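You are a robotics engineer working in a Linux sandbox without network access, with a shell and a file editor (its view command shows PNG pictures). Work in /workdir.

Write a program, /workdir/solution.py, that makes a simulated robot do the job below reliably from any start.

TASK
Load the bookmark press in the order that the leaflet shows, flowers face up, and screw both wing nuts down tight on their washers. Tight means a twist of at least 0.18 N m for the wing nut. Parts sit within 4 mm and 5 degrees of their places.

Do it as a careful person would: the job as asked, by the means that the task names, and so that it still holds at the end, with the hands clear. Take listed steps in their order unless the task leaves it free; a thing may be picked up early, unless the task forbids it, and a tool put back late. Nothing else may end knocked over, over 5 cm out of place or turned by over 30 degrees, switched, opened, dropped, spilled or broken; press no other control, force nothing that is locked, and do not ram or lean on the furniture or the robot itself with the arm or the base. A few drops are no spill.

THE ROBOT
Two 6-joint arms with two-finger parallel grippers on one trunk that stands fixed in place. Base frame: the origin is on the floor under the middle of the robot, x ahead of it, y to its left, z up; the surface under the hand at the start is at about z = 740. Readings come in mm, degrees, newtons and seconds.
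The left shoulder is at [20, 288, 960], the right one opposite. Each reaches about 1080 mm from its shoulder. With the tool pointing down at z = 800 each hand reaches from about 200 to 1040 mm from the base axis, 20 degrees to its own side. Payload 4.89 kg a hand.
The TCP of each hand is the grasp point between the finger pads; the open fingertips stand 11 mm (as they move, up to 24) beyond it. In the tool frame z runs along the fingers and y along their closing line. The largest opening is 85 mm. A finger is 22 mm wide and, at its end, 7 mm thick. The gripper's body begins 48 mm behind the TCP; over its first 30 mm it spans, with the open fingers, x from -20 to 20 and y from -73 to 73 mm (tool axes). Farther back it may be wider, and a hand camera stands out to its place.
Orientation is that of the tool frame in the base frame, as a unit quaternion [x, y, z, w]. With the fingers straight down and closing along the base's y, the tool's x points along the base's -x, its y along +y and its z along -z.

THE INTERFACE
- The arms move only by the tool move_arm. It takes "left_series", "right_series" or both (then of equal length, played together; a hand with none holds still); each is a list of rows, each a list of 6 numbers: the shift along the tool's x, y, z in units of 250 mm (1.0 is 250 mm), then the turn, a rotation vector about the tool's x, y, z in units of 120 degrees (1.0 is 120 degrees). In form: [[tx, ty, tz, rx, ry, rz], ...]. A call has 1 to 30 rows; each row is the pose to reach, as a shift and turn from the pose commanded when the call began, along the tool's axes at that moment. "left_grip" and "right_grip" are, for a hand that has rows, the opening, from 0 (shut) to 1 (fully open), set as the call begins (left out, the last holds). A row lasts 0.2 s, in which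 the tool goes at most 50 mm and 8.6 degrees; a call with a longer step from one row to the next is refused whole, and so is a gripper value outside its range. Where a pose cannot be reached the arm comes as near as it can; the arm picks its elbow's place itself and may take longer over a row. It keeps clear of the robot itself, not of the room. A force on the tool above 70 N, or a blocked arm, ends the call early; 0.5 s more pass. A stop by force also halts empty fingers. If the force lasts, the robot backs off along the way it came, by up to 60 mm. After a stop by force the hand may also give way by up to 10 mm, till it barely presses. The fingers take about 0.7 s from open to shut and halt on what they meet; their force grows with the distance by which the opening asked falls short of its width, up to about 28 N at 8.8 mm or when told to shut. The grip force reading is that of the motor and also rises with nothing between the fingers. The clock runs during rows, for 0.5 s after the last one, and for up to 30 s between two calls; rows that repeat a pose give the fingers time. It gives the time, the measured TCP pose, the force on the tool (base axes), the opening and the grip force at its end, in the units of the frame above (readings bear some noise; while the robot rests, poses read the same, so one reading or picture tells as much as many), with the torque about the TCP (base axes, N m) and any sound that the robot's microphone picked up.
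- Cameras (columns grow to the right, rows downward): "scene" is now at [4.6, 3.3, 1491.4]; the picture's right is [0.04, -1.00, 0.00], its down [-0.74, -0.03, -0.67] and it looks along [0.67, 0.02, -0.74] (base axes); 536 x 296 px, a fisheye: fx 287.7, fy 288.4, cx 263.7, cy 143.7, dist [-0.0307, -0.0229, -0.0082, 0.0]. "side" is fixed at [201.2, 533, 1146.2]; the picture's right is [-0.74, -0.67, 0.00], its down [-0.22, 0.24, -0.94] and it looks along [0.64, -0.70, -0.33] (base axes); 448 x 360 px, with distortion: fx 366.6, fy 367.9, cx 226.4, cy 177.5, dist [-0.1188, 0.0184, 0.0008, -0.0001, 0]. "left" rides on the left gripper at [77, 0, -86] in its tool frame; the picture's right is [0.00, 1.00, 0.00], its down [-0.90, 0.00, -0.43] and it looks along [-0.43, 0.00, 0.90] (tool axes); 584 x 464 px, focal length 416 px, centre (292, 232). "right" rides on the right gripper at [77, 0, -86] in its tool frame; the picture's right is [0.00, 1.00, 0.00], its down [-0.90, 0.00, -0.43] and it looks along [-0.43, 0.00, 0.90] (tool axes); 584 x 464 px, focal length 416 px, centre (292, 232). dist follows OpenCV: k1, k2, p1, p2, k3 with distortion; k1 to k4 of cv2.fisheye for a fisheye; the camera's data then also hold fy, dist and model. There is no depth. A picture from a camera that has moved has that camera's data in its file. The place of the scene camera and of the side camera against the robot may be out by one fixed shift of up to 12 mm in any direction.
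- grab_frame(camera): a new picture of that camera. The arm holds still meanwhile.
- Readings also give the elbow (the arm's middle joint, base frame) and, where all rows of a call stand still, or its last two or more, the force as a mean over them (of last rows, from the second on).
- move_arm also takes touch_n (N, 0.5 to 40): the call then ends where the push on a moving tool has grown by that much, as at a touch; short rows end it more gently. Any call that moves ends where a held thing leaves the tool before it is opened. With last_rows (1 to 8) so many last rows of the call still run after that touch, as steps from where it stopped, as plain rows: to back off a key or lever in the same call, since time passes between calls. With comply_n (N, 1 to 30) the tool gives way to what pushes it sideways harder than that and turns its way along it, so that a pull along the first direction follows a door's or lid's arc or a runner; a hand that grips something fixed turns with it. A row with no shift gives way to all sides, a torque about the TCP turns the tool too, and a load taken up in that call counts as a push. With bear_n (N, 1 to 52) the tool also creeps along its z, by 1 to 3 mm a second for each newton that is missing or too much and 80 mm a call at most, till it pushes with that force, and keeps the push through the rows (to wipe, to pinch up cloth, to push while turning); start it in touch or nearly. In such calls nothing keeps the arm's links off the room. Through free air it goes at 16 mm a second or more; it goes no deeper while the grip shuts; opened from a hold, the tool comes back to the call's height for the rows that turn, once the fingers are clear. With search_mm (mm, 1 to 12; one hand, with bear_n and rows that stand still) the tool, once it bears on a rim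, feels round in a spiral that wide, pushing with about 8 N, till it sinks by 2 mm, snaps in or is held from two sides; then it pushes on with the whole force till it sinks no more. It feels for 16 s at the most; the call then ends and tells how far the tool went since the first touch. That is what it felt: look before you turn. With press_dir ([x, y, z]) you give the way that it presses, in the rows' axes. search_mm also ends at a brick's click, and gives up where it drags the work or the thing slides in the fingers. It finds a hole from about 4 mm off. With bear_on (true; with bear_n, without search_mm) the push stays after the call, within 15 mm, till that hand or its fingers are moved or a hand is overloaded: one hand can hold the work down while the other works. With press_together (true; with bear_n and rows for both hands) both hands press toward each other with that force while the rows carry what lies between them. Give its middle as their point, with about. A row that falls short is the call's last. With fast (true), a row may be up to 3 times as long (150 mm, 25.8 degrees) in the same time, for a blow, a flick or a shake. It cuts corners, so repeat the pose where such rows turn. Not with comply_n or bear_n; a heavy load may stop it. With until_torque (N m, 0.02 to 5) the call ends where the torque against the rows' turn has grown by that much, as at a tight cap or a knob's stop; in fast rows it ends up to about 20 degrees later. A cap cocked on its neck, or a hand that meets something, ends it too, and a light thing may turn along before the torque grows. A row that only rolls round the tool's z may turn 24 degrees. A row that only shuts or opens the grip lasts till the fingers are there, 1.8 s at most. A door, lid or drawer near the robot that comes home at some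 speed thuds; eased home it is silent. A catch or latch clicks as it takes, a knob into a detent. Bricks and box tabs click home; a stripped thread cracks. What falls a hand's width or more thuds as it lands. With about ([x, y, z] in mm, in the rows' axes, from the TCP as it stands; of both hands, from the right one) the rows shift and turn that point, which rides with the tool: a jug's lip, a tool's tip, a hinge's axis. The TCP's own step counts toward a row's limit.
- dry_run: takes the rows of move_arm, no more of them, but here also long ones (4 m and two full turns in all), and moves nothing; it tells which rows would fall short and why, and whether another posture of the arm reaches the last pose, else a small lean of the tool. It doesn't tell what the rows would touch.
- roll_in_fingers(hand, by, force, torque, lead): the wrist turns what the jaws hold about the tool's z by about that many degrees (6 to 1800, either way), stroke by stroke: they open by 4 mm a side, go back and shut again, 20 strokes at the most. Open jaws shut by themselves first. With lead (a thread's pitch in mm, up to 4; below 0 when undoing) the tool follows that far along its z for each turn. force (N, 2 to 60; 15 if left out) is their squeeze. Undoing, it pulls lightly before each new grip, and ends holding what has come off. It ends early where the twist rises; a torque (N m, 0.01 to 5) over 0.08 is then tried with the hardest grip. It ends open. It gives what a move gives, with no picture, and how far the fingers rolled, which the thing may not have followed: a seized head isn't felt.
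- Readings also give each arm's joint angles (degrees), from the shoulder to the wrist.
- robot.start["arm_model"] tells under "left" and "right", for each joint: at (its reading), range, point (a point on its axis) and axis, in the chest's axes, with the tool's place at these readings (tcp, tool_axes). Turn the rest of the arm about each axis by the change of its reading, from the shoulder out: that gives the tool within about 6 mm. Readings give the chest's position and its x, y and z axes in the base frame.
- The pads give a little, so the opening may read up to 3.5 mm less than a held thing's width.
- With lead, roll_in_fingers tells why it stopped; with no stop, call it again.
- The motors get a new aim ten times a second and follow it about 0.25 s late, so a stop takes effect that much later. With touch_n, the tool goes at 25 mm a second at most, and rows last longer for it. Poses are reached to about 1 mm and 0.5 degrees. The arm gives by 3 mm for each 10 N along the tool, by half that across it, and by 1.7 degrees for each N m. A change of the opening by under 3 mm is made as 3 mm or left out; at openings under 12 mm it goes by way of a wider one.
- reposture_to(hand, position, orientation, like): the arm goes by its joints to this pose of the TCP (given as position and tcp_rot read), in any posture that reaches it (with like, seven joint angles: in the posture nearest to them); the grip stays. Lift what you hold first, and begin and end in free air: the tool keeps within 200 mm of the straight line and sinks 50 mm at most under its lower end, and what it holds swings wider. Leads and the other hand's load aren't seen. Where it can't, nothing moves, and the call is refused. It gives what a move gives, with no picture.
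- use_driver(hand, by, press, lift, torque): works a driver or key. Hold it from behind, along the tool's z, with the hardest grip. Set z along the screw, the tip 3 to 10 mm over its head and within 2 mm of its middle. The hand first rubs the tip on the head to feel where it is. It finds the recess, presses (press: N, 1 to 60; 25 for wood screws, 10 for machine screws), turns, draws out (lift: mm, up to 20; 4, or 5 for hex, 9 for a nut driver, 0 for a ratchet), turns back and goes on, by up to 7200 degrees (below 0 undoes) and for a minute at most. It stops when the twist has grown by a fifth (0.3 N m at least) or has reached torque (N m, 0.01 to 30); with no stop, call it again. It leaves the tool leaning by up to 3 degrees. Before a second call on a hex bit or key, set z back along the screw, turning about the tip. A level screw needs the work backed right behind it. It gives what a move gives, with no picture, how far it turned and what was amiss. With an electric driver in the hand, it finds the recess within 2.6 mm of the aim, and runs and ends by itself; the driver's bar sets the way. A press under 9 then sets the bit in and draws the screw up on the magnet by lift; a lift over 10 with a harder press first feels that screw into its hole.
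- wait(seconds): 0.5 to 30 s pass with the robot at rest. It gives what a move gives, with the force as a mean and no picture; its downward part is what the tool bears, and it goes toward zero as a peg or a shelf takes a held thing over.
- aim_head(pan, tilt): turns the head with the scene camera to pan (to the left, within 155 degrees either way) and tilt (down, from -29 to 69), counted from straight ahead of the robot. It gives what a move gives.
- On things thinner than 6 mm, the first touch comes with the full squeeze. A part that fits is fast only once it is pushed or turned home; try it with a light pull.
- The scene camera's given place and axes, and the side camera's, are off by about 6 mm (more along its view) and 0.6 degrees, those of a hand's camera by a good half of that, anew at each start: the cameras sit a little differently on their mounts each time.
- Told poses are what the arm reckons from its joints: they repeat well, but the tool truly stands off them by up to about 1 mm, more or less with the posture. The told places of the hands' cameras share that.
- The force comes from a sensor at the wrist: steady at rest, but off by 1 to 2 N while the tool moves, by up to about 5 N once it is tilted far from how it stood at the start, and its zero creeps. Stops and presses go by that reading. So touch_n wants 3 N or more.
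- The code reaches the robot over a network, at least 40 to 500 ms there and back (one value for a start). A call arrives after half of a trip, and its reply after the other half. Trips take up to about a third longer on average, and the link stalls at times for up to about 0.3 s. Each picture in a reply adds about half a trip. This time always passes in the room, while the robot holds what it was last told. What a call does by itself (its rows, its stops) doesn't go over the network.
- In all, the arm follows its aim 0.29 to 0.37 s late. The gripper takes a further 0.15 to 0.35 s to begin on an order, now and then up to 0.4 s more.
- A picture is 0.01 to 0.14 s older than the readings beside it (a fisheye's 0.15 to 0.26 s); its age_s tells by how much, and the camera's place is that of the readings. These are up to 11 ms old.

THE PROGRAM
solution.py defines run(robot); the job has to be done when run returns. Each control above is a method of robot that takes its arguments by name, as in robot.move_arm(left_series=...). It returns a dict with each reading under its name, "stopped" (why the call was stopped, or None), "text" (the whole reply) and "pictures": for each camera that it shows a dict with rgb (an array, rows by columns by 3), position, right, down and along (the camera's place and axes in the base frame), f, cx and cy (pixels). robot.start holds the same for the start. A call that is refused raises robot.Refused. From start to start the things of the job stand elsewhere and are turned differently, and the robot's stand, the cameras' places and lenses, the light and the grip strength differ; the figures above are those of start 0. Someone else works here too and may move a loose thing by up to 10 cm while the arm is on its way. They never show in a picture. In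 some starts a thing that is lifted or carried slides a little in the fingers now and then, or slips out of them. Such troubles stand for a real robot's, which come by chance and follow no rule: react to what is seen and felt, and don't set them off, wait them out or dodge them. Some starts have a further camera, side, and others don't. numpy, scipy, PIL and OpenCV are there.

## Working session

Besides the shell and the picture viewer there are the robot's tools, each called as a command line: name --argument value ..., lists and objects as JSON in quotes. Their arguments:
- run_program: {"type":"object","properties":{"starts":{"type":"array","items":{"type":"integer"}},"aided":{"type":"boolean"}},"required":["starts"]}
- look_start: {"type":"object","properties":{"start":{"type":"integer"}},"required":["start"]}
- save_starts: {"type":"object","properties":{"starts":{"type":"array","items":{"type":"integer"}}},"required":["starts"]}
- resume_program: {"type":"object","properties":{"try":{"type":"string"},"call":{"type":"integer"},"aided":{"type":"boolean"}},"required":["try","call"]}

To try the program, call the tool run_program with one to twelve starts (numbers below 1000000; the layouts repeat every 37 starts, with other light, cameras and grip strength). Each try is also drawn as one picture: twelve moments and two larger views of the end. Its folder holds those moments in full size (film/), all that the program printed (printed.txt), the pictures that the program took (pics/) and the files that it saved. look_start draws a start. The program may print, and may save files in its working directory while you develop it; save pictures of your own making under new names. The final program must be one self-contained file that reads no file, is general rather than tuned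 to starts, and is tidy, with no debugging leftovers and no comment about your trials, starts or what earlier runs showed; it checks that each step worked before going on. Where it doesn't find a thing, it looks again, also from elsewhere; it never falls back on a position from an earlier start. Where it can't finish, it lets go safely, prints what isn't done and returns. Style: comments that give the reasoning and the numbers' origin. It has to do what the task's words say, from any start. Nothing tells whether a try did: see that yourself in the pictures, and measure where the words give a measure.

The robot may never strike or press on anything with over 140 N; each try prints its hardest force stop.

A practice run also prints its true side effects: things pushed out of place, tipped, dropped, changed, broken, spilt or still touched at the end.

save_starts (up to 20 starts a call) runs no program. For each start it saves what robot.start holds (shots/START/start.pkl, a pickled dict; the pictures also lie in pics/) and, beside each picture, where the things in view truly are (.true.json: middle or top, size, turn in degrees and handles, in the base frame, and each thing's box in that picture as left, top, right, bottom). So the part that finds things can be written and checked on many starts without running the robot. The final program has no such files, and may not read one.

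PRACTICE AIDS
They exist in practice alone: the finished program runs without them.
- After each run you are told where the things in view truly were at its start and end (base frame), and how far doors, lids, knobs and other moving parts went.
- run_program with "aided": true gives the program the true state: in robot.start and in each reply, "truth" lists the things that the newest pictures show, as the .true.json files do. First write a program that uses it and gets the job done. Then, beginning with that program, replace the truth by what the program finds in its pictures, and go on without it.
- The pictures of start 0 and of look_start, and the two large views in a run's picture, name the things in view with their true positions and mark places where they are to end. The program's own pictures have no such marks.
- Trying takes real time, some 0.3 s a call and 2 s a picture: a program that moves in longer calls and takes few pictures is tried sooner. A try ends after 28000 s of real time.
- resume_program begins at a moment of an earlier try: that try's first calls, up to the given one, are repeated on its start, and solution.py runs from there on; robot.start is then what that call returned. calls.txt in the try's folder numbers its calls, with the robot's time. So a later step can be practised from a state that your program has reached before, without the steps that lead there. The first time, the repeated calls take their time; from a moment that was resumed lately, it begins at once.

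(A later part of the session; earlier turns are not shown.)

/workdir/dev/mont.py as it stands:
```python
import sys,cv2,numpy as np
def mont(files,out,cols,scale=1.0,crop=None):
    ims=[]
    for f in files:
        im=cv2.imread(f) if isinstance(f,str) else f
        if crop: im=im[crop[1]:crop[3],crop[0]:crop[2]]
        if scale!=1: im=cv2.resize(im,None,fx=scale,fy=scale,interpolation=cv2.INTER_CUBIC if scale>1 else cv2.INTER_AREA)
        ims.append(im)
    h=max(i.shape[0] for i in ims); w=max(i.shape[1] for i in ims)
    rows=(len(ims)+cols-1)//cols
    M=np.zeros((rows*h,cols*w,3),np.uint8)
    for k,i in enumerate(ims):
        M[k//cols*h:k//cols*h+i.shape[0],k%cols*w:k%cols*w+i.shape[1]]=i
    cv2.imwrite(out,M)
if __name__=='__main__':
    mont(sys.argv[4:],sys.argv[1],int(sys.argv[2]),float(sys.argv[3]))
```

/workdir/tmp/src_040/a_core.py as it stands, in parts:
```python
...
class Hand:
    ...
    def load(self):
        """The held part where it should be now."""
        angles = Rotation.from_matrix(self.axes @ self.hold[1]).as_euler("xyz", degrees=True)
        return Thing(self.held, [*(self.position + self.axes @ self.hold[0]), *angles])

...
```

run_program --starts '[148,149,150,151,152,153,154,155,156,157,158,159]'

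```text
start 148: the program ran to its end; ended at 1331 s after 608 calls; force stops 0; side effects: none; picture: runs/040_start148/film.png
truly, at the start (base frame, mm): press base middle [827.0, -82.0, 781.0], turned -63.0 degrees; white blotter middle [847.0, 157.0, 751.0], turned -92.0 degrees; cover card middle [931.0, 152.0, 751.0], turned -94.0 degrees; pink blotter middle [739.0, -324.0, 751.0], turned -95.0 degrees; cover card middle [824.0, -330.0, 751.0], turned -93.0 degrees; blue blotter middle [909.0, -336.0, 751.0], turned -93.0 degrees; cover card middle [994.0, -341.0, 751.0], turned -95.0 degrees; green blotter middle [677.0, 167.0, 751.0], turned -94.0 degrees; cover card middle [762.0, 162.0, 751.0], turned -92.0 degrees; top board middle [958.0, -62.0, 747.0], turned -91.0 degrees; thick washer middle [677.0, 44.0, 743.0], turned 7.0 degrees; thick washer middle [649.0, -171.0, 743.0], turned 60.0 degrees; wing nut middle [695.0, -102.0, 749.0], turned -49.0 degrees; wing nut middle [933.0, -206.0, 749.0], turned 165.0 degrees; batten rest middle [809.0, 159.0, 744.0], turned -93.0 degrees; viola seed tin middle [758.0, -550.0, 748.0], turned -82.0 degrees
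truly, at the end (base frame, mm): press base middle [770.0, -78.0, 781.0], turned -91.0 degrees; white blotter middle [770.0, -79.0, 758.0], turned -90.0 degrees; cover card middle [770.0, -79.0, 778.0], turned -90.0 degrees; pink blotter middle [770.0, -78.0, 766.0], turned -90.0 degrees; cover card middle [769.0, -79.0, 770.0], turned -90.0 degrees; blue blotter middle [770.0, -79.0, 774.0], turned -90.0 degrees; cover card middle [770.0, -79.0, 786.0], turned -90.0 degrees; green blotter middle [770.0, -79.0, 782.0], turned -90.0 degrees; cover card middle [770.0, -78.0, 762.0], turned -90.0 degrees; top board middle [770.0, -79.0, 795.0], turned -90.0 degrees; thick washer middle [770.0, -5.0, 804.0], turned -43.0 degrees; thick washer middle [769.0, -152.0, 804.0], turned 44.0 degrees; wing nut middle [769.0, -151.0, 817.0], turned 162.0 degrees; wing nut middle [770.0, -5.0, 817.0], turned 0.0 degrees; viola seed tin middle [758.0, -550.0, 748.0], turned -82.0 degrees; green mailer left inner wall middle [748.0, -669.0, 741.0], turned to 0.0 degrees (shut 90.0, open 0.0)
truly, parts that move: green mailer left inner wall turns from 90 (shut) to 0 (open) degrees: 0 at the start, 0 to 0 on the way, 0 at the end
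The leaflet's order: base, white, card, pink, card, blue, card, green, card, board
The job is done.

start 149: the program ran to its end; ended at 1469 s after 754 calls; force stops 0; side effects: none; picture: runs/040_start149/film.png
truly, at the start (base frame, mm): press base middle [801.0, -132.0, 781.0], turned -83.0 degrees; white blotter middle [898.0, 107.0, 751.0], turned -88.0 degrees; cover card middle [983.0, 109.0, 751.0], turned -90.0 degrees; pink blotter middle [694.0, -345.0, 751.0], turned -110.0 degrees; cover card middle [775.0, -372.0, 751.0], turned -108.0 degrees; blue blotter middle [855.0, -400.0, 751.0], turned -108.0 degrees; cover card middle [935.0, -428.0, 751.0], turned -110.0 degrees; green blotter middle [728.0, 103.0, 751.0], turned -90.0 degrees; cover card middle [813.0, 105.0, 751.0], turned -88.0 degrees; top board middle [946.0, -121.0, 747.0], turned -92.0 degrees; thick washer middle [710.0, -214.0, 743.0], turned -152.0 degrees; thick washer middle [732.0, -85.0, 743.0], turned -167.0 degrees; wing nut middle [653.0, 6.0, 749.0], turned 75.0 degrees; wing nut middle [653.0, -50.0, 749.0], turned -109.0 degrees; viola seed tin middle [758.0, -600.0, 748.0], turned -82.0 degrees; batten rest middle [819.0, -388.0, 744.0], turned -109.0 degrees
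truly, at the end (base frame, mm): press base middle [787.0, -104.0, 781.0], turned -91.0 degrees; white blotter middle [787.0, -104.0, 758.0], turned -91.0 degrees; cover card middle [787.0, -105.0, 786.0], turned -90.0 degrees; pink blotter middle [787.0, -104.0, 766.0], turned -91.0 degrees; cover card middle [787.0, -104.0, 762.0], turned -91.0 degrees; blue blotter middle [787.0, -104.0, 774.0], turned -91.0 degrees; cover card middle [787.0, -104.0, 778.0], turned -90.0 degrees; green blotter middle [787.0, -105.0, 782.0], turned -91.0 degrees; cover card middle [787.0, -104.0, 770.0], turned -90.0 degrees; top board middle [787.0, -104.0, 795.0], turned -90.0 degrees; thick washer middle [786.0, -177.0, 804.0], turned 67.0 degrees; thick washer middle [788.0, -30.0, 804.0], turned 142.0 degrees; wing nut middle [788.0, -31.0, 817.0], turned 138.0 degrees; wing nut middle [785.0, -177.0, 817.0], turned -34.0 degrees; viola seed tin middle [758.0, -600.0, 748.0], turned -82.0 degrees; batten rest middle [819.0, -388.0, 744.0], turned -109.0 degrees
truly, parts that move: green mailer left inner wall turns from 90 (shut) to 0 (open) degrees: 0 at the start, 0 to 0 on the way, 0 at the end
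While trying to look over the table: the camera's views don't agree
While trying to look over the table: the camera's views don't agree
While trying to look over the table: the camera's views don't agree
While trying to look over the table: the camera's views don't agree
While trying to look over the table: the camera's views don't agree
The leaflet's order: base, white, card, pink, card, blue, card, green, card, board
The job is done.

start 150: the program ran to its end; ended at 1400 s after 682 calls; force stops 0; side effects: none; picture: runs/040_start150/film.png
truly, at the start (base frame, mm): press base middle [822.0, -124.0, 781.0], turned -86.0 degrees; white blotter middle [853.0, 92.0, 751.0], turned -93.0 degrees; cover card middle [937.0, 86.0, 751.0], turned -95.0 degrees; pink blotter middle [684.0, -393.0, 751.0], turned -93.0 degrees; cover card middle [769.0, -396.0, 751.0], turned -91.0 degrees; blue blotter middle [854.0, -399.0, 751.0], turned -91.0 degrees; cover card middle [939.0, -402.0, 751.0], turned -93.0 degrees; green blotter middle [683.0, 103.0, 751.0], turned -95.0 degrees; cover card middle [768.0, 97.0, 751.0], turned -93.0 degrees; top board middle [951.0, -151.0, 747.0], turned -81.0 degrees; thick washer middle [711.0, -245.0, 743.0], turned -86.0 degrees; thick washer middle [734.0, -60.0, 743.0], turned -5.0 degrees; wing nut middle [747.0, -116.0, 749.0], turned 113.0 degrees; wing nut middle [666.0, -158.0, 749.0], turned -94.0 degrees; batten rest middle [817.0, -398.0, 744.0], turned -92.0 degrees; viola seed tin middle [758.0, -600.0, 748.0], turned -82.0 degrees
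truly, at the end (base frame, mm): press base middle [780.0, -116.0, 781.0], turned -101.0 degrees; white blotter middle [781.0, -116.0, 758.0], turned -100.0 degrees; cover card middle [780.0, -116.0, 786.0], turned -101.0 degrees; pink blotter middle [781.0, -116.0, 766.0], turned -100.0 degrees; cover card middle [780.0, -116.0, 762.0], turned -100.0 degrees; blue blotter middle [780.0, -116.0, 774.0], turned -101.0 degrees; cover card middle [780.0, -116.0, 778.0], turned -101.0 degrees; green blotter middle [780.0, -115.0, 782.0], turned -101.0 degrees; cover card middle [780.0, -116.0, 770.0], turned -101.0 degrees; top board middle [780.0, -116.0, 795.0], turned -101.0 degrees; thick washer middle [767.0, -188.0, 804.0], turned -94.0 degrees; thick washer middle [795.0, -45.0, 804.0], turned -5.0 degrees; wing nut middle [794.0, -44.0, 817.0], turned 0.0 degrees; wing nut middle [766.0, -188.0, 817.0], turned -5.0 degrees; viola seed tin middle [758.0, -600.0, 748.0], turned -82.0 degrees; batten rest middle [817.0, -398.0, 744.0], turned -92.0 degrees
truly, parts that move: green mailer left inner wall turns from 90 (shut) to 0 (open) degrees: 0 at the start, 0 to 0 on the way, 0 at the end
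The leaflet's order: base, white, card, pink, card, blue, card, green, card, board
While trying to put on layer 1 (white): the white doesn't sit in the fingers as it should
While trying to put on layer 7 (green): the green doesn't sit in the fingers as it should
The job is done.

start 151: the program ran to its end; ended at 1444 s after 671 calls; force stops 0; side effects: none; picture: runs/040_start151/film.png
truly, at the start (base frame, mm): press base middle [850.0, -207.0, 781.0], turned -95.0 degrees; white blotter middle [870.0, 73.0, 751.0], turned -90.0 degrees; cover card middle [955.0, 73.0, 751.0], turned -92.0 degrees; pink blotter middle [702.0, -436.0, 751.0], turned -87.0 degrees; cover card middle [786.0, -430.0, 751.0], turned -85.0 degrees; blue blotter middle [871.0, -425.0, 751.0], turned -85.0 degrees; cover card middle [956.0, -420.0, 751.0], turned -87.0 degrees; green blotter middle [700.0, 75.0, 751.0], turned -92.0 degrees; cover card middle [785.0, 74.0, 751.0], turned -90.0 degrees; top board middle [941.0, -184.0, 747.0], turned -84.0 degrees; thick washer middle [781.0, -286.0, 743.0], turned -177.0 degrees; thick washer middle [788.0, -179.0, 743.0], turned 91.0 degrees; wing nut middle [722.0, -149.0, 749.0], turned 118.0 degrees; wing nut middle [995.0, -64.0, 749.0], turned 0.0 degrees; batten rest middle [832.0, 74.0, 744.0], turned -91.0 degrees; viola seed tin middle [758.0, -650.0, 748.0], turned -82.0 degrees
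truly, at the end (base frame, mm): press base middle [732.0, -171.0, 781.0], turned -90.0 degrees; white blotter middle [733.0, -171.0, 758.0], turned -90.0 degrees; cover card middle [733.0, -171.0, 786.0], turned -90.0 degrees; pink blotter middle [732.0, -171.0, 766.0], turned -90.0 degrees; cover card middle [732.0, -171.0, 762.0], turned -90.0 degrees; blue blotter middle [733.0, -171.0, 774.0], turned -90.0 degrees; cover card middle [733.0, -171.0, 778.0], turned -90.0 degrees; green blotter middle [733.0, -171.0, 782.0], turned -90.0 degrees; cover card middle [733.0, -171.0, 770.0], turned -90.0 degrees; top board middle [733.0, -171.0, 795.0], turned -90.0 degrees; thick washer middle [733.0, -244.0, 804.0], turned 132.0 degrees; thick washer middle [733.0, -98.0, 804.0], turned 68.0 degrees; wing nut middle [732.0, -244.0, 817.0], turned 23.0 degrees; wing nut middle [732.0, -98.0, 817.0], turned 150.0 degrees; viola seed tin middle [758.0, -650.0, 748.0], turned -82.0 degrees; batten rest middle [834.0, -427.0, 744.0], turned -86.0 degrees
The leaflet's order: base, white, card, pink, card, blue, card, green, card, board
While trying to put on layer 1 (white): stopped in row 4 (left hand): the held thing left the tool; the commanded pose is now the measured one
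The job is done.

start 152: the program ran to its end; ended at 1236 s after 669 calls; force stops 0; side effects: bp washer1 on the floor; picture: runs/040_start152/film.png
truly, at the start (base frame, mm): press base middle [894.0, -89.0, 781.0], turned -89.0 degrees; white blotter middle [913.0, 163.0, 751.0], turned -82.0 degrees; cover card middle [998.0, 172.0, 751.0], turned -84.0 degrees; pink blotter middle [713.0, -378.0, 751.0], turned -81.0 degrees; cover card middle [796.0, -363.0, 751.0], turned -79.0 degrees; blue blotter middle [880.0, -347.0, 751.0], turned -79.0 degrees; cover card middle [964.0, -332.0, 751.0], turned -81.0 degrees; green blotter middle [744.0, 143.0, 751.0], turned -84.0 degrees; cover card middle [829.0, 153.0, 751.0], turned -82.0 degrees; top board middle [1020.0, -128.0, 747.0], turned -89.0 degrees; thick washer middle [892.0, -210.0, 743.0], turned 52.0 degrees; thick washer middle [679.0, 44.0, 743.0], turned -170.0 degrees; wing nut middle [795.0, -45.0, 749.0], turned 121.0 degrees; wing nut middle [699.0, -12.0, 749.0], turned -46.0 degrees; batten rest middle [843.0, -354.0, 744.0], turned -80.0 degrees; viola seed tin middle [808.0, -550.0, 748.0], turned -82.0 degrees
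truly, at the end (base frame, mm): press base middle [733.0, -163.0, 781.0], turned -90.0 degrees; white blotter middle [733.0, -163.0, 758.0], turned -90.0 degrees; cover card middle [733.0, -163.0, 785.0], turned -90.0 degrees; pink blotter middle [733.0, -163.0, 766.0], turned -90.0 degrees; cover card middle [733.0, -163.0, 762.0], turned -90.0 degrees; blue blotter middle [732.0, -163.0, 773.0], turned -90.0 degrees; cover card middle [733.0, -162.0, 777.0], turned -90.0 degrees; green blotter middle [733.0, -163.0, 781.0], turned -90.0 degrees; cover card middle [733.0, -163.0, 770.0], turned -90.0 degrees; top board middle [733.0, -163.0, 794.0], turned -90.0 degrees; thick washer middle [827.0, -13.0, 743.0], turned 51.0 degrees; thick washer middle [301.0, 394.0, 10.0], turned -56.0 degrees; wing nut middle [795.0, -45.0, 749.0], turned 121.0 degrees; wing nut middle [699.0, -12.0, 749.0], turned -46.0 degrees; viola seed tin middle [808.0, -550.0, 748.0], turned -82.0 degrees; green mailer left front ear middle [715.0, -747.0, 741.0], turned to -0.0 degrees (shut 90.0, open 0.0)
truly, parts that move: green mailer left front ear turns from 90 (shut) to 0 (open) degrees: -0 at the start, -0 to -0 on the way, -0 at the end; green mailer left inner wall turns from 90 (shut) to 0 (open) degrees: 0 at the start, 0 to 0 on the way, 0 at the end
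The leaflet's order: base, white, card, pink, card, blue, card, green, card, board
While trying to put on a washer: stopped in row 9 (right hand): the held thing left the tool; the commanded pose is now the measured one
While trying to look over the table: the fallen washer doesn't show
While trying to look over the table: the fallen washer doesn't show
While trying to look over the table: the fallen washer doesn't show
While trying to look over the table: the fallen washer doesn't show
While trying to look over the table: the fallen washer doesn't show
While trying to look over the table: the fallen washer hasn't turned up
While trying to look over the table: the fallen washer doesn't show
While trying to look over the table: the fallen washer doesn't show
While trying to look over the table: the fallen washer doesn't show
While trying to look over the table: the fallen washer doesn't show
While trying to look over the table: the fallen washer doesn't show
While trying to look over the table: the fallen washer hasn't turned up
While trying to look over the table: the fallen washer doesn't show
While trying to look over the table: the fallen washer doesn't show
While trying to look over the table: the fallen washer doesn't show
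While trying to look over the table: the fallen washer doesn't show
While trying to look over the table: the fallen washer doesn't show
While trying to look over the table: the fallen washer hasn't turned up
While trying to look over the table: the fallen washer doesn't show
Not done: put on a washer, put on a wing nut, tighten it, put on a washer, put on a wing nut, tighten it

start 153: the program ran to its end; ended at 1296 s after 585 calls; force stops 0; side effects: none; picture: runs/040_start153/film.png
truly, at the start (base frame, mm): press base middle [832.0, -97.0, 781.0], turned -74.0 degrees; white blotter middle [843.0, 105.0, 751.0], turned -89.0 degrees; cover card middle [928.0, 105.0, 751.0], turned -91.0 degrees; pink blotter middle [671.0, -403.0, 751.0], turned -89.0 degrees; cover card middle [756.0, -400.0, 751.0], turned -87.0 degrees; blue blotter middle [841.0, -396.0, 751.0], turned -87.0 degrees; cover card middle [926.0, -393.0, 751.0], turned -89.0 degrees; green blotter middle [673.0, 105.0, 751.0], turned -91.0 degrees; cover card middle [758.0, 105.0, 751.0], turned -89.0 degrees; top board middle [961.0, -114.0, 747.0], turned -91.0 degrees; thick washer middle [642.0, -115.0, 743.0], turned -20.0 degrees; thick washer middle [753.0, -163.0, 743.0], turned -2.0 degrees; wing nut middle [638.0, -50.0, 749.0], turned -103.0 degrees; wing nut middle [713.0, -118.0, 749.0], turned 77.0 degrees; batten rest middle [806.0, 105.0, 744.0], turned -90.0 degrees; batten rest middle [803.0, -398.0, 744.0], turned -88.0 degrees
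truly, at the end (base frame, mm): press base middle [793.0, -98.0, 781.0], turned -91.0 degrees; white blotter middle [793.0, -98.0, 758.0], turned -91.0 degrees; cover card middle [793.0, -98.0, 786.0], turned -91.0 degrees; pink blotter middle [793.0, -98.0, 766.0], turned -91.0 degrees; cover card middle [793.0, -98.0, 762.0], turned -91.0 degrees; blue blotter middle [793.0, -98.0, 774.0], turned -91.0 degrees; cover card middle [793.0, -98.0, 778.0], turned -91.0 degrees; green blotter middle [793.0, -98.0, 782.0], turned -91.0 degrees; cover card middle [793.0, -98.0, 770.0], turned -91.0 degrees; top board middle [793.0, -98.0, 795.0], turned -91.0 degrees; thick washer middle [792.0, -172.0, 804.0], turned -29.0 degrees; thick washer middle [793.0, -26.0, 804.0], turned -56.0 degrees; wing nut middle [792.0, -171.0, 817.0], turned 3.0 degrees; wing nut middle [794.0, -25.0, 817.0], turned -174.0 degrees; viola seed tin middle [758.0, -600.0, 748.0], turned -82.0 degrees; batten rest middle [803.0, -398.0, 744.0], turned -88.0 degrees
The leaflet's order: base, white, card, pink, card, blue, card, green, card, board
The job is done.

start 154: the program ran to its end; ended at 1445 s after 611 calls; force stops 0; side effects: none; picture: runs/040_start154/film.png
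truly, at the start (base frame, mm): press base middle [827.0, -91.0, 781.0], turned 88.0 degrees; white blotter middle [855.0, 117.0, 751.0], turned -88.0 degrees; cover card middle [940.0, 118.0, 751.0], turned -90.0 degrees; pink blotter middle [684.0, -412.0, 751.0], turned -82.0 degrees; cover card middle [768.0, -398.0, 751.0], turned -80.0 degrees; blue blotter middle [852.0, -385.0, 751.0], turned -80.0 degrees; cover card middle [935.0, -371.0, 751.0], turned -82.0 degrees; green blotter middle [685.0, 114.0, 751.0], turned -90.0 degrees; cover card middle [770.0, 115.0, 751.0], turned -88.0 degrees; top board middle [913.0, -164.0, 747.0], turned -85.0 degrees; thick washer middle [675.0, -170.0, 743.0], turned -80.0 degrees; thick washer middle [759.0, -221.0, 743.0], turned -15.0 degrees; wing nut middle [752.0, -74.0, 749.0], turned -22.0 degrees; wing nut middle [690.0, -266.0, 749.0], turned -47.0 degrees; viola seed tin middle [758.0, -600.0, 748.0], turned -82.0 degrees; batten rest middle [815.0, -391.0, 744.0], turned -81.0 degrees
truly, at the end (base frame, mm): press base middle [788.0, -92.0, 781.0], turned 89.0 degrees; white blotter middle [788.0, -92.0, 758.0], turned -91.0 degrees; cover card middle [788.0, -92.0, 786.0], turned -90.0 degrees; pink blotter middle [789.0, -92.0, 766.0], turned -91.0 degrees; cover card middle [789.0, -92.0, 762.0], turned -91.0 degrees; blue blotter middle [788.0, -91.0, 774.0], turned -90.0 degrees; cover card middle [788.0, -92.0, 778.0], turned -90.0 degrees; green blotter middle [788.0, -92.0, 782.0], turned -90.0 degrees; cover card middle [788.0, -91.0, 770.0], turned -90.0 degrees; top board middle [788.0, -91.0, 794.0], turned -90.0 degrees; thick washer middle [787.0, -164.0, 804.0], turned -132.0 degrees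; thick washer middle [789.0, -18.0, 804.0], turned -40.0 degrees; wing nut middle [789.0, -19.0, 817.0], turned 105.0 degrees; wing nut middle [787.0, -165.0, 817.0], turned 130.0 degrees; viola seed tin middle [758.0, -600.0, 748.0], turned -82.0 degrees; batten rest middle [815.0, -391.0, 744.0], turned -81.0 degrees
The leaflet's order: base, white, card, pink, card, blue, card, green, card, board
While trying to bring the press within both hands' reach: the nut has been moved
The job is done.

start 155: the program ran to its end; ended at 1469 s after 630 calls; force stops 0; side effects: none; picture: runs/040_start155/film.png
truly, at the start (base frame, mm): press base middle [864.0, -233.0, 781.0], turned -93.0 degrees; white blotter middle [853.0, 16.0, 751.0], turned -87.0 degrees; cover card middle [938.0, 19.0, 751.0], turned -89.0 degrees; pink blotter middle [669.0, -482.0, 751.0], turned -90.0 degrees; cover card middle [754.0, -481.0, 751.0], turned -88.0 degrees; blue blotter middle [839.0, -479.0, 751.0], turned -88.0 degrees; cover card middle [924.0, -478.0, 751.0], turned -90.0 degrees; green blotter middle [684.0, 9.0, 751.0], turned -89.0 degrees; cover card middle [769.0, 13.0, 751.0], turned -87.0 degrees; top board middle [954.0, -242.0, 747.0], turned -92.0 degrees; thick washer middle [684.0, -266.0, 743.0], turned 173.0 degrees; thick washer middle [764.0, -145.0, 743.0], turned -150.0 degrees; wing nut middle [666.0, -201.0, 749.0], turned 131.0 degrees; wing nut middle [725.0, -345.0, 749.0], turned 41.0 degrees; batten rest middle [816.0, 14.0, 744.0], turned -88.0 degrees; batten rest middle [801.0, -480.0, 744.0], turned -89.0 degrees
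truly, at the end (base frame, mm): press base middle [713.0, -194.0, 781.0], turned -71.0 degrees; white blotter middle [714.0, -194.0, 758.0], turned -70.0 degrees; cover card middle [714.0, -194.0, 786.0], turned -70.0 degrees; pink blotter middle [713.0, -194.0, 766.0], turned -70.0 degrees; cover card middle [714.0, -194.0, 762.0], turned -70.0 degrees; blue blotter middle [714.0, -194.0, 774.0], turned -70.0 degrees; cover card middle [714.0, -194.0, 778.0], turned -70.0 degrees; green blotter middle [714.0, -194.0, 782.0], turned -70.0 degrees; cover card middle [714.0, -195.0, 770.0], turned -70.0 degrees; top board middle [713.0, -194.0, 795.0], turned -70.0 degrees; thick washer middle [688.0, -126.0, 804.0], turned 152.0 degrees; thick washer middle [737.0, -263.0, 804.0], turned 98.0 degrees; wing nut middle [689.0, -125.0, 817.0], turned -11.0 degrees; wing nut middle [737.0, -263.0, 817.0], turned 131.0 degrees; batten rest middle [801.0, -480.0, 744.0], turned -89.0 degrees; viola seed tin middle [758.0, -700.0, 748.0], turned -82.0 degrees
The leaflet's order: base, white, card, pink, card, blue, card, green, card, board
The job is done.

start 156: the program ran to its end; ended at 1230 s after 622 calls; force stops 0; side effects: none; picture: runs/040_start156/film.png
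truly, at the start (base frame, mm): press base middle [847.0, -142.0, 781.0], turned -84.0 degrees; white blotter middle [855.0, 55.0, 751.0], turned -91.0 degrees; cover card middle [940.0, 52.0, 751.0], turned -93.0 degrees; pink blotter middle [662.0, -472.0, 751.0], turned -86.0 degrees; cover card middle [747.0, -464.0, 751.0], turned -84.0 degrees; blue blotter middle [831.0, -456.0, 751.0], turned -84.0 degrees; cover card middle [916.0, -448.0, 751.0], turned -86.0 degrees; green blotter middle [685.0, 62.0, 751.0], turned -93.0 degrees; cover card middle [770.0, 59.0, 751.0], turned -91.0 degrees; top board middle [940.0, -144.0, 747.0], turned -87.0 degrees; thick washer middle [728.0, -76.0, 743.0], turned -173.0 degrees; thick washer middle [766.0, -177.0, 743.0], turned 140.0 degrees; wing nut middle [717.0, -200.0, 749.0], turned 69.0 degrees; wing nut middle [759.0, -305.0, 749.0], turned -114.0 degrees; batten rest middle [818.0, 57.0, 744.0], turned -92.0 degrees; viola seed tin middle [758.0, -650.0, 748.0], turned -82.0 degrees
truly, at the end (base frame, mm): press base middle [691.0, -193.0, 781.0], turned -90.0 degrees; white blotter middle [691.0, -193.0, 758.0], turned -90.0 degrees; cover card middle [691.0, -193.0, 786.0], turned -90.0 degrees; pink blotter middle [691.0, -193.0, 766.0], turned -90.0 degrees; cover card middle [691.0, -193.0, 762.0], turned -90.0 degrees; blue blotter middle [691.0, -193.0, 774.0], turned -90.0 degrees; cover card middle [691.0, -193.0, 778.0], turned -90.0 degrees; green blotter middle [691.0, -194.0, 782.0], turned -90.0 degrees; cover card middle [691.0, -193.0, 770.0], turned -90.0 degrees; top board middle [691.0, -194.0, 795.0], turned -90.0 degrees; thick washer middle [691.0, -120.0, 804.0], turned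 -166.0 degrees; thick washer middle [690.0, -266.0, 804.0], turned 61.0 degrees; wing nut middle [690.0, -266.0, 817.0], turned -157.0 degrees; wing nut middle [691.0, -120.0, 817.0], turned -34.0 degrees; batten rest middle [794.0, -460.0, 744.0], turned -85.0 degrees; viola seed tin middle [758.0, -650.0, 748.0], turned -82.0 degrees
The leaflet's order: base, white, card, pink, card, blue, card, green, card, board
The job is done.

start 157: the program ran to its end; ended at 1295 s after 623 calls; force stops 0; side effects: none; picture: runs/040_start157/film.png
truly, at the start (base frame, mm): press base middle [819.0, -96.0, 781.0], turned -70.0 degrees; white blotter middle [846.0, 112.0, 751.0], turned -89.0 degrees; cover card middle [931.0, 112.0, 751.0], turned -91.0 degrees; pink blotter middle [672.0, -392.0, 751.0], turned -99.0 degrees; cover card middle [756.0, -404.0, 751.0], turned -97.0 degrees; blue blotter middle [840.0, -416.0, 751.0], turned -97.0 degrees; cover card middle [924.0, -428.0, 751.0], turned -99.0 degrees; green blotter middle [676.0, 112.0, 751.0], turned -91.0 degrees; cover card middle [761.0, 112.0, 751.0], turned -89.0 degrees; top board middle [944.0, -125.0, 747.0], turned -91.0 degrees; thick washer middle [720.0, -186.0, 743.0], turned 6.0 degrees; thick washer middle [695.0, -10.0, 743.0], turned -169.0 degrees; wing nut middle [695.0, -112.0, 749.0], turned 37.0 degrees; wing nut middle [770.0, -246.0, 749.0], turned -49.0 degrees; viola seed tin middle [758.0, -600.0, 748.0], turned -82.0 degrees; batten rest middle [803.0, -411.0, 744.0], turned -98.0 degrees
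truly, at the end (base frame, mm): press base middle [794.0, -97.0, 781.0], turned -91.0 degrees; white blotter middle [794.0, -98.0, 758.0], turned -91.0 degrees; cover card middle [794.0, -97.0, 786.0], turned -91.0 degrees; pink blotter middle [794.0, -97.0, 766.0], turned -91.0 degrees; cover card middle [793.0, -97.0, 762.0], turned -91.0 degrees; blue blotter middle [794.0, -97.0, 774.0], turned -91.0 degrees; cover card middle [794.0, -97.0, 778.0], turned -91.0 degrees; green blotter middle [794.0, -98.0, 782.0], turned -90.0 degrees; cover card middle [794.0, -97.0, 770.0], turned -91.0 degrees; top board middle [794.0, -98.0, 795.0], turned -90.0 degrees; thick washer middle [793.0, -170.0, 804.0], turned 4.0 degrees; thick washer middle [795.0, -24.0, 804.0], turned -170.0 degrees; wing nut middle [792.0, -170.0, 817.0], turned 177.0 degrees; wing nut middle [795.0, -24.0, 817.0], turned 154.0 degrees; viola seed tin middle [758.0, -600.0, 748.0], turned -82.0 degrees; batten rest middle [803.0, -411.0, 744.0], turned -98.0 degrees
The leaflet's order: base, white, card, pink, card, blue, card, green, card, board
While trying to put on a wing nut: the nut has been moved
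The job is done.

start 158: the program ran to its end; ended at 1300 s after 620 calls; force stops 0; side effects: none; picture: runs/040_start158/film.png
truly, at the start (base frame, mm): press base middle [831.0, -109.0, 781.0], turned -92.0 degrees; white blotter middle [848.0, 105.0, 751.0], turned -88.0 degrees; cover card middle [933.0, 107.0, 751.0], turned -90.0 degrees; pink blotter middle [740.0, -415.0, 751.0], turned -79.0 degrees; cover card middle [823.0, -398.0, 751.0], turned -77.0 degrees; blue blotter middle [906.0, -381.0, 751.0], turned -77.0 degrees; cover card middle [990.0, -364.0, 751.0], turned -79.0 degrees; green blotter middle [679.0, 101.0, 751.0], turned -90.0 degrees; cover card middle [764.0, 103.0, 751.0], turned -88.0 degrees; top board middle [927.0, -127.0, 747.0], turned -96.0 degrees; thick washer middle [737.0, -127.0, 743.0], turned -139.0 degrees; thick washer middle [831.0, -241.0, 743.0], turned 157.0 degrees; wing nut middle [650.0, -198.0, 749.0], turned 67.0 degrees; wing nut middle [710.0, -30.0, 749.0], turned 3.0 degrees; viola seed tin middle [758.0, -600.0, 748.0], turned -82.0 degrees; batten rest middle [811.0, 104.0, 744.0], turned -89.0 degrees
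truly, at the end (base frame, mm): press base middle [793.0, -96.0, 781.0], turned -90.0 degrees; white blotter middle [792.0, -96.0, 758.0], turned -90.0 degrees; cover card middle [792.0, -95.0, 778.0], turned -90.0 degrees; pink blotter middle [792.0, -96.0, 766.0], turned -90.0 degrees; cover card middle [791.0, -96.0, 762.0], turned -90.0 degrees; blue blotter middle [792.0, -96.0, 774.0], turned -90.0 degrees; cover card middle [792.0, -96.0, 786.0], turned -90.0 degrees; green blotter middle [792.0, -96.0, 782.0], turned -90.0 degrees; cover card middle [792.0, -96.0, 770.0], turned -90.0 degrees; top board middle [792.0, -96.0, 795.0], turned -90.0 degrees; thick washer middle [793.0, -169.0, 804.0], turned 157.0 degrees; thick washer middle [793.0, -23.0, 804.0], turned 159.0 degrees; wing nut middle [792.0, -169.0, 817.0], turned 142.0 degrees; wing nut middle [793.0, -23.0, 817.0], turned 116.0 degrees; viola seed tin middle [758.0, -600.0, 748.0], turned -82.0 degrees; batten rest middle [811.0, 104.0, 744.0], turned -89.0 degrees
truly, parts that move: green mailer left inner wall turns from 90 (shut) to 0 (open) degrees: 0 at the start, 0 to 0 on the way, 0 at the end
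The leaflet's order: base, white, card, pink, card, blue, card, green, card, board
The job is done.

start 159: the program ran to its end; ended at 1656 s after 724 calls; force stops 0; side effects: none; picture: runs/040_start159/film.png
truly, at the start (base frame, mm): press base middle [794.0, -158.0, 781.0], turned -92.0 degrees; white blotter middle [851.0, 109.0, 751.0], turned -87.0 degrees; cover card middle [936.0, 112.0, 751.0], turned -89.0 degrees; pink blotter middle [668.0, -362.0, 751.0], turned -103.0 degrees; cover card middle [751.0, -380.0, 751.0], turned -101.0 degrees; blue blotter middle [835.0, -397.0, 751.0], turned -101.0 degrees; cover card middle [918.0, -415.0, 751.0], turned -103.0 degrees; green blotter middle [681.0, 104.0, 751.0], turned -89.0 degrees; cover card middle [766.0, 106.0, 751.0], turned -87.0 degrees; top board middle [940.0, -107.0, 747.0], turned -105.0 degrees; thick washer middle [833.0, -26.0, 743.0], turned 143.0 degrees; thick washer middle [671.0, -33.0, 743.0], turned 70.0 degrees; wing nut middle [769.0, -22.0, 749.0], turned -138.0 degrees; wing nut middle [712.0, -215.0, 749.0], turned -9.0 degrees; batten rest middle [798.0, -390.0, 744.0], turned -102.0 degrees; viola seed tin middle [758.0, -600.0, 748.0], turned -82.0 degrees
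truly, at the end (base frame, mm): press base middle [720.0, -164.0, 781.0], turned -91.0 degrees; white blotter middle [720.0, -164.0, 758.0], turned -91.0 degrees; cover card middle [720.0, -164.0, 786.0], turned -91.0 degrees; pink blotter middle [720.0, -163.0, 766.0], turned -91.0 degrees; cover card middle [719.0, -163.0, 762.0], turned -91.0 degrees; blue blotter middle [720.0, -164.0, 774.0], turned -91.0 degrees; cover card middle [720.0, -164.0, 778.0], turned -91.0 degrees; green blotter middle [720.0, -164.0, 782.0], turned -91.0 degrees; cover card middle [720.0, -163.0, 770.0], turned -91.0 degrees; top board middle [720.0, -164.0, 795.0], turned -91.0 degrees; thick washer middle [721.0, -92.0, 804.0], turned 93.0 degrees; thick washer middle [719.0, -237.0, 804.0], turned -21.0 degrees; wing nut middle [721.0, -91.0, 817.0], turned -43.0 degrees; wing nut middle [718.0, -237.0, 817.0], turned 166.0 degrees; viola seed tin middle [758.0, -600.0, 748.0], turned -82.0 degrees; batten rest middle [798.0, -390.0, 744.0], turned -102.0 degrees
The leaflet's order: base, white, card, pink, card, blue, card, green, card, board
While trying to bring the press within both hands' reach: stopped in row 4 (right hand): the held thing left the tool; the commanded pose is now the measured one
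While trying to put on a washer: stopped in row 2 (right hand): the held thing left the tool; the commanded pose is now the measured one
The job is done.
```

View /workdir/runs/040_start152/film.png

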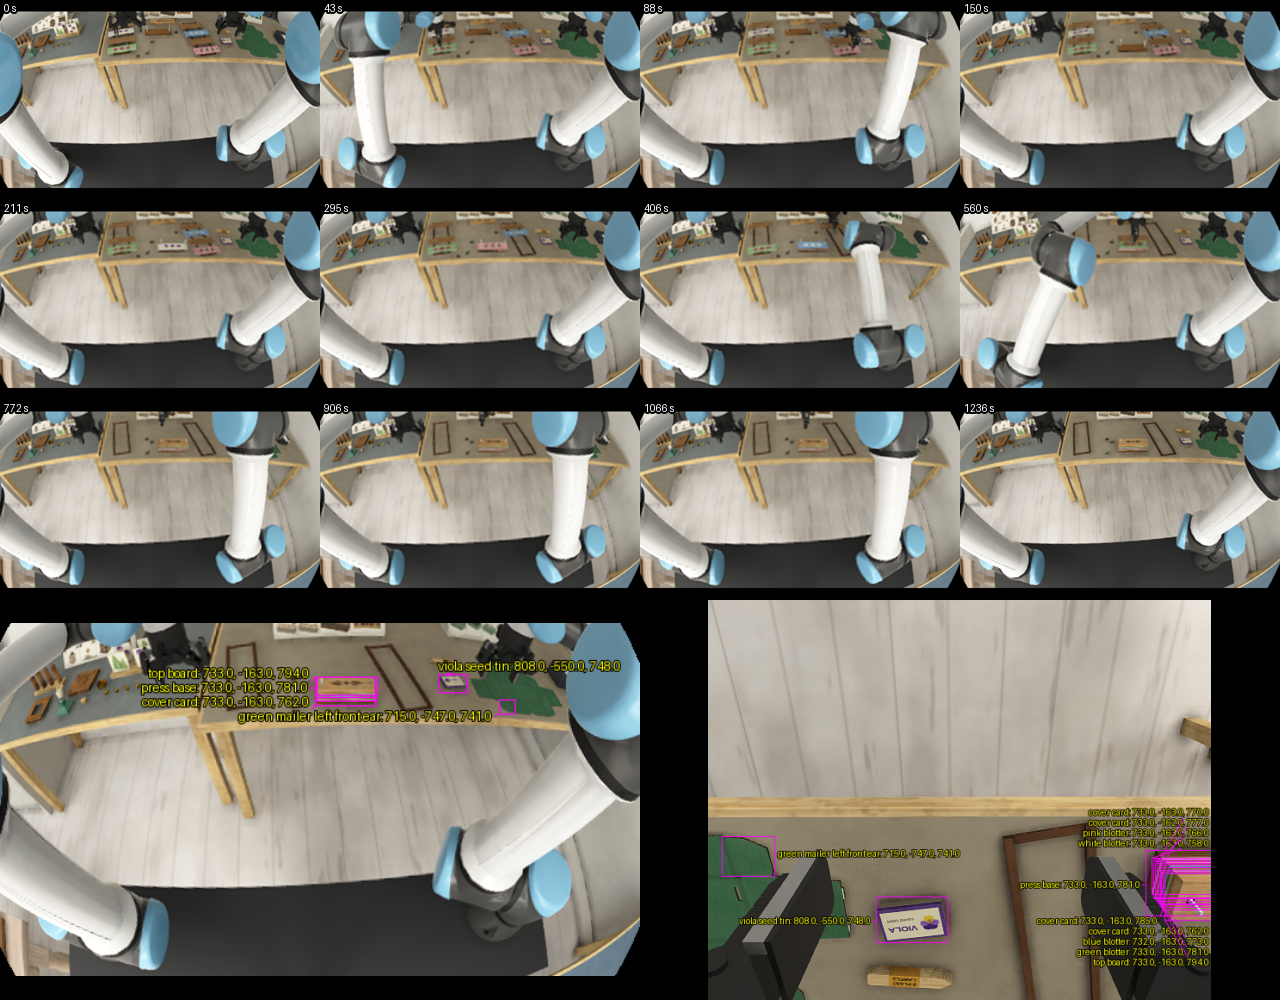

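```bash
cd /workdir; ls runs/040_start152 runs/040_start152/pics | head -20; grep -n "left the tool" runs/040_start152/calls.txt | cut -c1-300; sed -n 1,5p runs/040_start152/calls.txt | cut -c1-400; cat dev/data.py
```

```text
runs/040_start152:
calls.txt
film
film.png
pics
printed.txt
solution.py

runs/040_start152/pics:
000_left.json
000_left.png
000_right.json
000_right.png
000_scene.json
000_scene.png
000_side.json
000_side.png
003_left.json
003_left.png
006_left.json
1 1.5 s move_arm
2 4.0 s move_arm
3 4.0 s grab_frame
4 6.2 s move_arm
5 6.3 s grab_frame
import sys,pickle,glob,json,types,numpy as np,cv2
np.set_printoptions(precision=2,suppress=True,linewidth=200)
S=types.ModuleType('S')
def load(parts=None):
    for f in sorted(glob.glob('/workdir/src/*.py')):
        exec(compile(open(f).read(),f,'exec'),S.__dict__)
load()
KIND={'press base':'base','cover card':'card','top board':'board','thick washer':'washer','wing nut':'nut','white blotter':'white','pink blotter':'pink','blue blotter':'blue','green blotter':'green'}
class FH:
    def __init__(s,side,tcp,gap,table=740.,mount=None,colour=None):
        s.side=side; s.position=np.array(tcp,float); s.gap=gap; s.table=table; s.mount_error=np.zeros(6) if mount is None else mount; s.table_colour=colour
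        s.root=np.array([60,420 if side=='left' else -420,960.])
def view(r):
    v=S.View(FH(r['side'],r['tcp'],r['gap'],r['table'],r['mount'],r.get('colour')),r['pic']); v.name=r['name']; v.truth=r.get('truth'); v.rec=r; return v
def rec(run): return [view(r) for r in pickle.load(open(glob.glob(f'/workdir/runs/{run}/rec.pkl')[0],'rb'))]
def alltruth(vs):
    T={(t['name'],tuple(t['centre'])):t for v in vs for t in (v.truth or []) if 'yaw' in t}
    return [(KIND[t['name']],np.array(t['centre']),t['yaw']) for t in T.values() if t['name'] in KIND]
def startviews(s):
    from truth import things
    st=pickle.load(open(f'/workdir/shots/{s}/start.pkl','rb')); out=[]
    for side in('left','right'):
        v=S.View(FH(side,st[side+'_position'],85),st['pictures'][side]); v.name='start'; v.truth=things(s); out.append(v)
    return out
RUNS=['007_start3','007_start4','008_start1','008_start5','008_start8','008_start16','008_start21','008_start34']
def show(ims,cols,scale=1,out='/workdir/tmp/m.png'):
    from mont import mont
    mont([np.ascontiguousarray(i[...,::-1]) if i.ndim==3 else cv2.cvtColor(i,cv2.COLOR_GRAY2BGR) for i in ims],out,cols,scale)
def rec(run):
    out=[];col={}
    for r in pickle.load(open(f'/workdir/runs/{run}/rec.pkl','rb')):
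        if r.get('colour') is None: r['colour']=col.get(r['side'])
        v=view(r); col[r['side']]=v.hand.table_colour; out.append(v)
    return out
def crec(run):
    M=pickle.load(open('/workdir/dev/mounts.pkl','rb')); return [view(dict(v.rec,mount=M[run,v.hand.side])) for v in rec(run)]
def ortho(v,c,yaw,z,hx,hy,p=0.2):
    g=S.grid((-hx,-hy),(hx+.01,hy+.01),p)@np.array([S.unit(yaw),S.unit(yaw+90)])+c[:2]
    return S.read_at(v.rgb,v.project(S.at_height(g,z)),cv2.INTER_CUBIC)
PAL=np.array([[90,90,90],[40,40,40],[80,30,0],[255,255,255],[255,130,200],[60,120,255],[60,220,60],[170,100,40],[240,200,120],[140,50,20],[255,220,0],[0,255,255],[0,0,0]],np.uint8)
def rec(run):
    out=[];col={}
    for r in pickle.load(open(f'/workdir/runs/{run}/rec.pkl','rb')):
        if r['pic']['rgb'].ndim<3: r['pic']['rgb']=cv2.imdecode(r['pic']['rgb'],-1)
        if r.get('colour') is None: r['colour']=col.get(r['side'])
        v=view(r); col[r['side']]=v.hand.table_colour; out.append(v)
    return out
def recs(run,*idx):
    R=pickle.load(open(f'/workdir/runs/{run}/rec.pkl','rb')); out=[]
    for i in idx:
        r=R[i]; r['pic']['rgb']=cv2.imdecode(r['pic']['rgb'],-1) if r['pic']['rgb'].ndim<3 else r['pic']['rgb']; out.append(view(r))
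    return out
```

```bash
cd /workdir && awk '$2>600 && $2<790' runs/040_start152/calls.txt | tr '\n' ';' | sed 's/ s move_arm/m/g; s/ s grab_frame/G/g'; echo; python - <<'E'
import json,glob
for f in sorted(glob.glob('/workdir/runs/040_start152/pics/*_right.json')+glob.glob('/workdir/runs/040_start152/pics/*_left.json')):
    n=int(f.split('/')[-1].split('_')[0])
    if 330<n<420:
        j=json.load(open(f)); print(n,f.split('_')[-1],j['position'])
E
```

```text
338 601.1m;339 602.6m;340 606.6m;341 606.7G;342 609.6m;343 609.7G;344 614.9m;345 617.6m;346 624.3m;347 626.4m;348 628.2m;349 632.5m;350 632.6G;351 635.0m;352 635.1G;353 641.2m;354 641.3G;355 643.9m;356 644.0G;357 648.9m;358 651.7m;359 656.2m;360 658.1m;361 662.0m;362 662.0G;363 664.7m;364 664.8G;365 667.4m;366 667.5G;367 670.1m;368 671.6m;369 673.9m;370 675.0m;371 676.1m;372 677.1m;373 678.2m;374 679.3m;375 680.5m;376 681.6m;377 682.7m;378 684.9m;379 686.2m;380 688.6m;381 690.1m;382 691.6m;383 693.0m;384 694.5m;385 696.0m;386 696.1G;387 697.6m;388 699.1m;389 700.6m;390 702.1m;391 703.5m;392 706.0m;393 706.1G;394 708.5m;395 710.8m;396 712.2m;397 718.6m;398 718.6G;399 721.5m;400 721.6G;401 724.4m;402 724.5G;403 727.1m;404 728.5m;405 731.0m;406 732.8m;407 735.0m;408 736.9m;409 739.1m;410 740.6m;411 745.1m;412 745.2G;413 748.8m;414 748.8G;415 752.4m;416 752.5G;417 757.8m;418 757.9G;419 761.5m;420 761.6G;421 765.2m;422 765.3G;423 772.5m;424 772.6G;425 776.2m;426 776.3G;427 779.8m;428 779.9G;429 784.3m;430 784.4G;431 787.8m;432 787.9G;
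333 left.json [730.0, -87.9, 957.2]
335 left.json [919.2, 258.3, 963.2]
337 left.json [920.3, 241.9, 877.3]
353 left.json [731.1, -85.9, 931.1]
361 left.json [731.6, -85.8, 918.4]
367 right.json [731.6, -237.4, 956.9]
369 right.json [964.8, -238.6, 952.1]
371 right.json [859.8, -217.3, 957.3]
373 right.json [816.6, -229.3, 875.7]
384 right.json [731.4, -239.3, 957.1]
386 right.json [966.5, -237.5, 949.4]
394 right.json [732.8, -239.3, 956.9]
396 right.json [911.0, -222.2, 964.4]
398 right.json [732.4, -89.2, 957.4]
400 right.json [934.9, 15.6, 972.2]
407 right.json [732.4, -89.2, 957.4]
409 right.json [904.2, 38.2, 968.9]
411 right.json [910.8, 30.8, 874.8]
```

```bash
cd /workdir && python - <<'E'
import json,glob
fs=sorted(glob.glob('/workdir/runs/040_start152/pics/*.json')); print(len(fs))
for f in fs:
    n=int(f.split('/')[-1].split('_')[0])
    if 395<n<450:
        j=json.load(open(f)); print(n,f.split('_')[-1],j['position'],j['along'],{k:v for k,v in j.items() if 'time' in k})
E
grep -c . runs/040_start152/calls.txt; grep -c grab runs/040_start152/calls.txt; tail -3 runs/040_start152/calls.txt; ls runs/040_start152/pics | tail -2
```

```text
207
396 right.json [911.0, -222.2, 964.4] [-0.0054, 0.4315, -0.9021] {}
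398 right.json [732.4, -89.2, 957.4] [-0.0025, -0.429, -0.9033] {}
400 right.json [934.9, 15.6, 972.2] [-0.0493, -0.3442, -0.9376] {}
407 right.json [732.4, -89.2, 957.4] [-0.0021, -0.4318, -0.9019] {}
409 right.json [904.2, 38.2, 968.9] [-0.1139, -0.3655, -0.9239] {}
411 right.json [910.8, 30.8, 874.8] [-0.1679, -0.3974, -0.9021] {}
432 right.json [732.5, -86.3, 936.5] [-0.0025, -0.429, -0.9033] {}
439 right.json [732.0, -85.9, 922.0] [0.0037, -0.4377, -0.8992] {}
444 right.json [732.1, -238.3, 957.4] [0.0012, 0.4261, -0.9047] {}
446 right.json [651.8, 25.7, 956.7] [0.3441, 0.2609, -0.9019] {}
448 right.json [616.9, -3.6, 875.8] [0.3472, 0.2632, -0.9001] {}
669
203
667 1232.4 s move_arm
668 1232.5 s grab_frame
669 1235.9 s move_arm
724_right.json
724_right.png
```

```bash
cd /workdir && ls -la --time-style=full-iso runs/040_start152/pics | awk '{print $7,$9}' | grep png | sed -n '60,125p' | tr '\n' ';'; python - <<'E'
import sys,glob,cv2; sys.path.insert(0,'dev')
from mont import mont
fs=[f for f in sorted(glob.glob('/workdir/runs/040_start152/pics/*.png')) if 395<int(f.split('/')[-1].split('_')[0])<480][:20]
ims=[cv2.putText(cv2.imread(f),f.split('/')[-1],(5,30),0,1,(0,255,255),2) for f in fs]
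mont(ims,'/workdir/tmp/m.png',5,0.5)
E
```

```text
00:00:00.000000000 296_left.png;00:00:00.000000000 312_left.png;00:00:00.000000000 319_left.png;00:00:00.000000000 324_left.png;00:00:00.000000000 327_left.png;00:00:00.000000000 333_left.png;00:00:00.000000000 335_left.png;00:00:00.000000000 337_left.png;00:00:00.000000000 353_left.png;00:00:00.000000000 361_left.png;00:00:00.000000000 367_right.png;00:00:00.000000000 369_right.png;00:00:00.000000000 371_right.png;00:00:00.000000000 373_right.png;00:00:00.000000000 384_right.png;00:00:00.000000000 386_right.png;00:00:00.000000000 394_right.png;00:00:00.000000000 396_right.png;00:00:00.000000000 398_right.png;00:00:00.000000000 400_right.png;00:00:00.000000000 407_right.png;00:00:00.000000000 409_right.png;00:00:00.000000000 411_right.png;00:00:00.000000000 432_right.png;00:00:00.000000000 439_right.png;00:00:00.000000000 444_right.png;00:00:00.000000000 446_right.png;00:00:00.000000000 448_right.png;00:00:00.000000000 459_right.png;00:00:00.000000000 461_right.png;00:00:00.000000000 463_right.png;00:00:00.000000000 465_right.png;00:00:00.000000000 467_right.png;00:00:00.000000000 469_right.png;00:00:00.000000000 472_right.png;00:00:00.000000000 474_right.png;00:00:00.000000000 476_right.png;00:00:00.000000000 478_right.png;00:00:00.000000000 480_right.png;00:00:00.000000000 482_right.png;00:00:00.000000000 484_right.png;00:00:00.000000000 486_right.png;00:00:00.000000000 488_right.png;00:00:00.000000000 491_left.png;00:00:00.000000000 494_left.png;00:00:00.000000000 496_left.png;00:00:00.000000000 498_left.png;00:00:00.000000000 501_right.png;00:00:00.000000000 503_right.png;00:00:00.000000000 505_right.png;00:00:00.000000000 507_right.png;00:00:00.000000000 510_left.png;00:00:00.000000000 512_left.png;00:00:00.000000000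 514_left.png;00:00:00.000000000 516_left.png;00:00:00.000000000 519_right.png;00:00:00.000000000 521_right.png;00:00:00.000000000 524_right.png;00:00:00.000000000 526_right.png;00:00:00.000000000 529_left.png;00:00:00.000000000 531_left.png;00:00:00.000000000 533_left.png;00:00:00.000000000 535_left.png;00:00:00.000000000 538_right.png;00:00:00.000000000 540_right.png;00:00:00.000000000 542_right.png;
```

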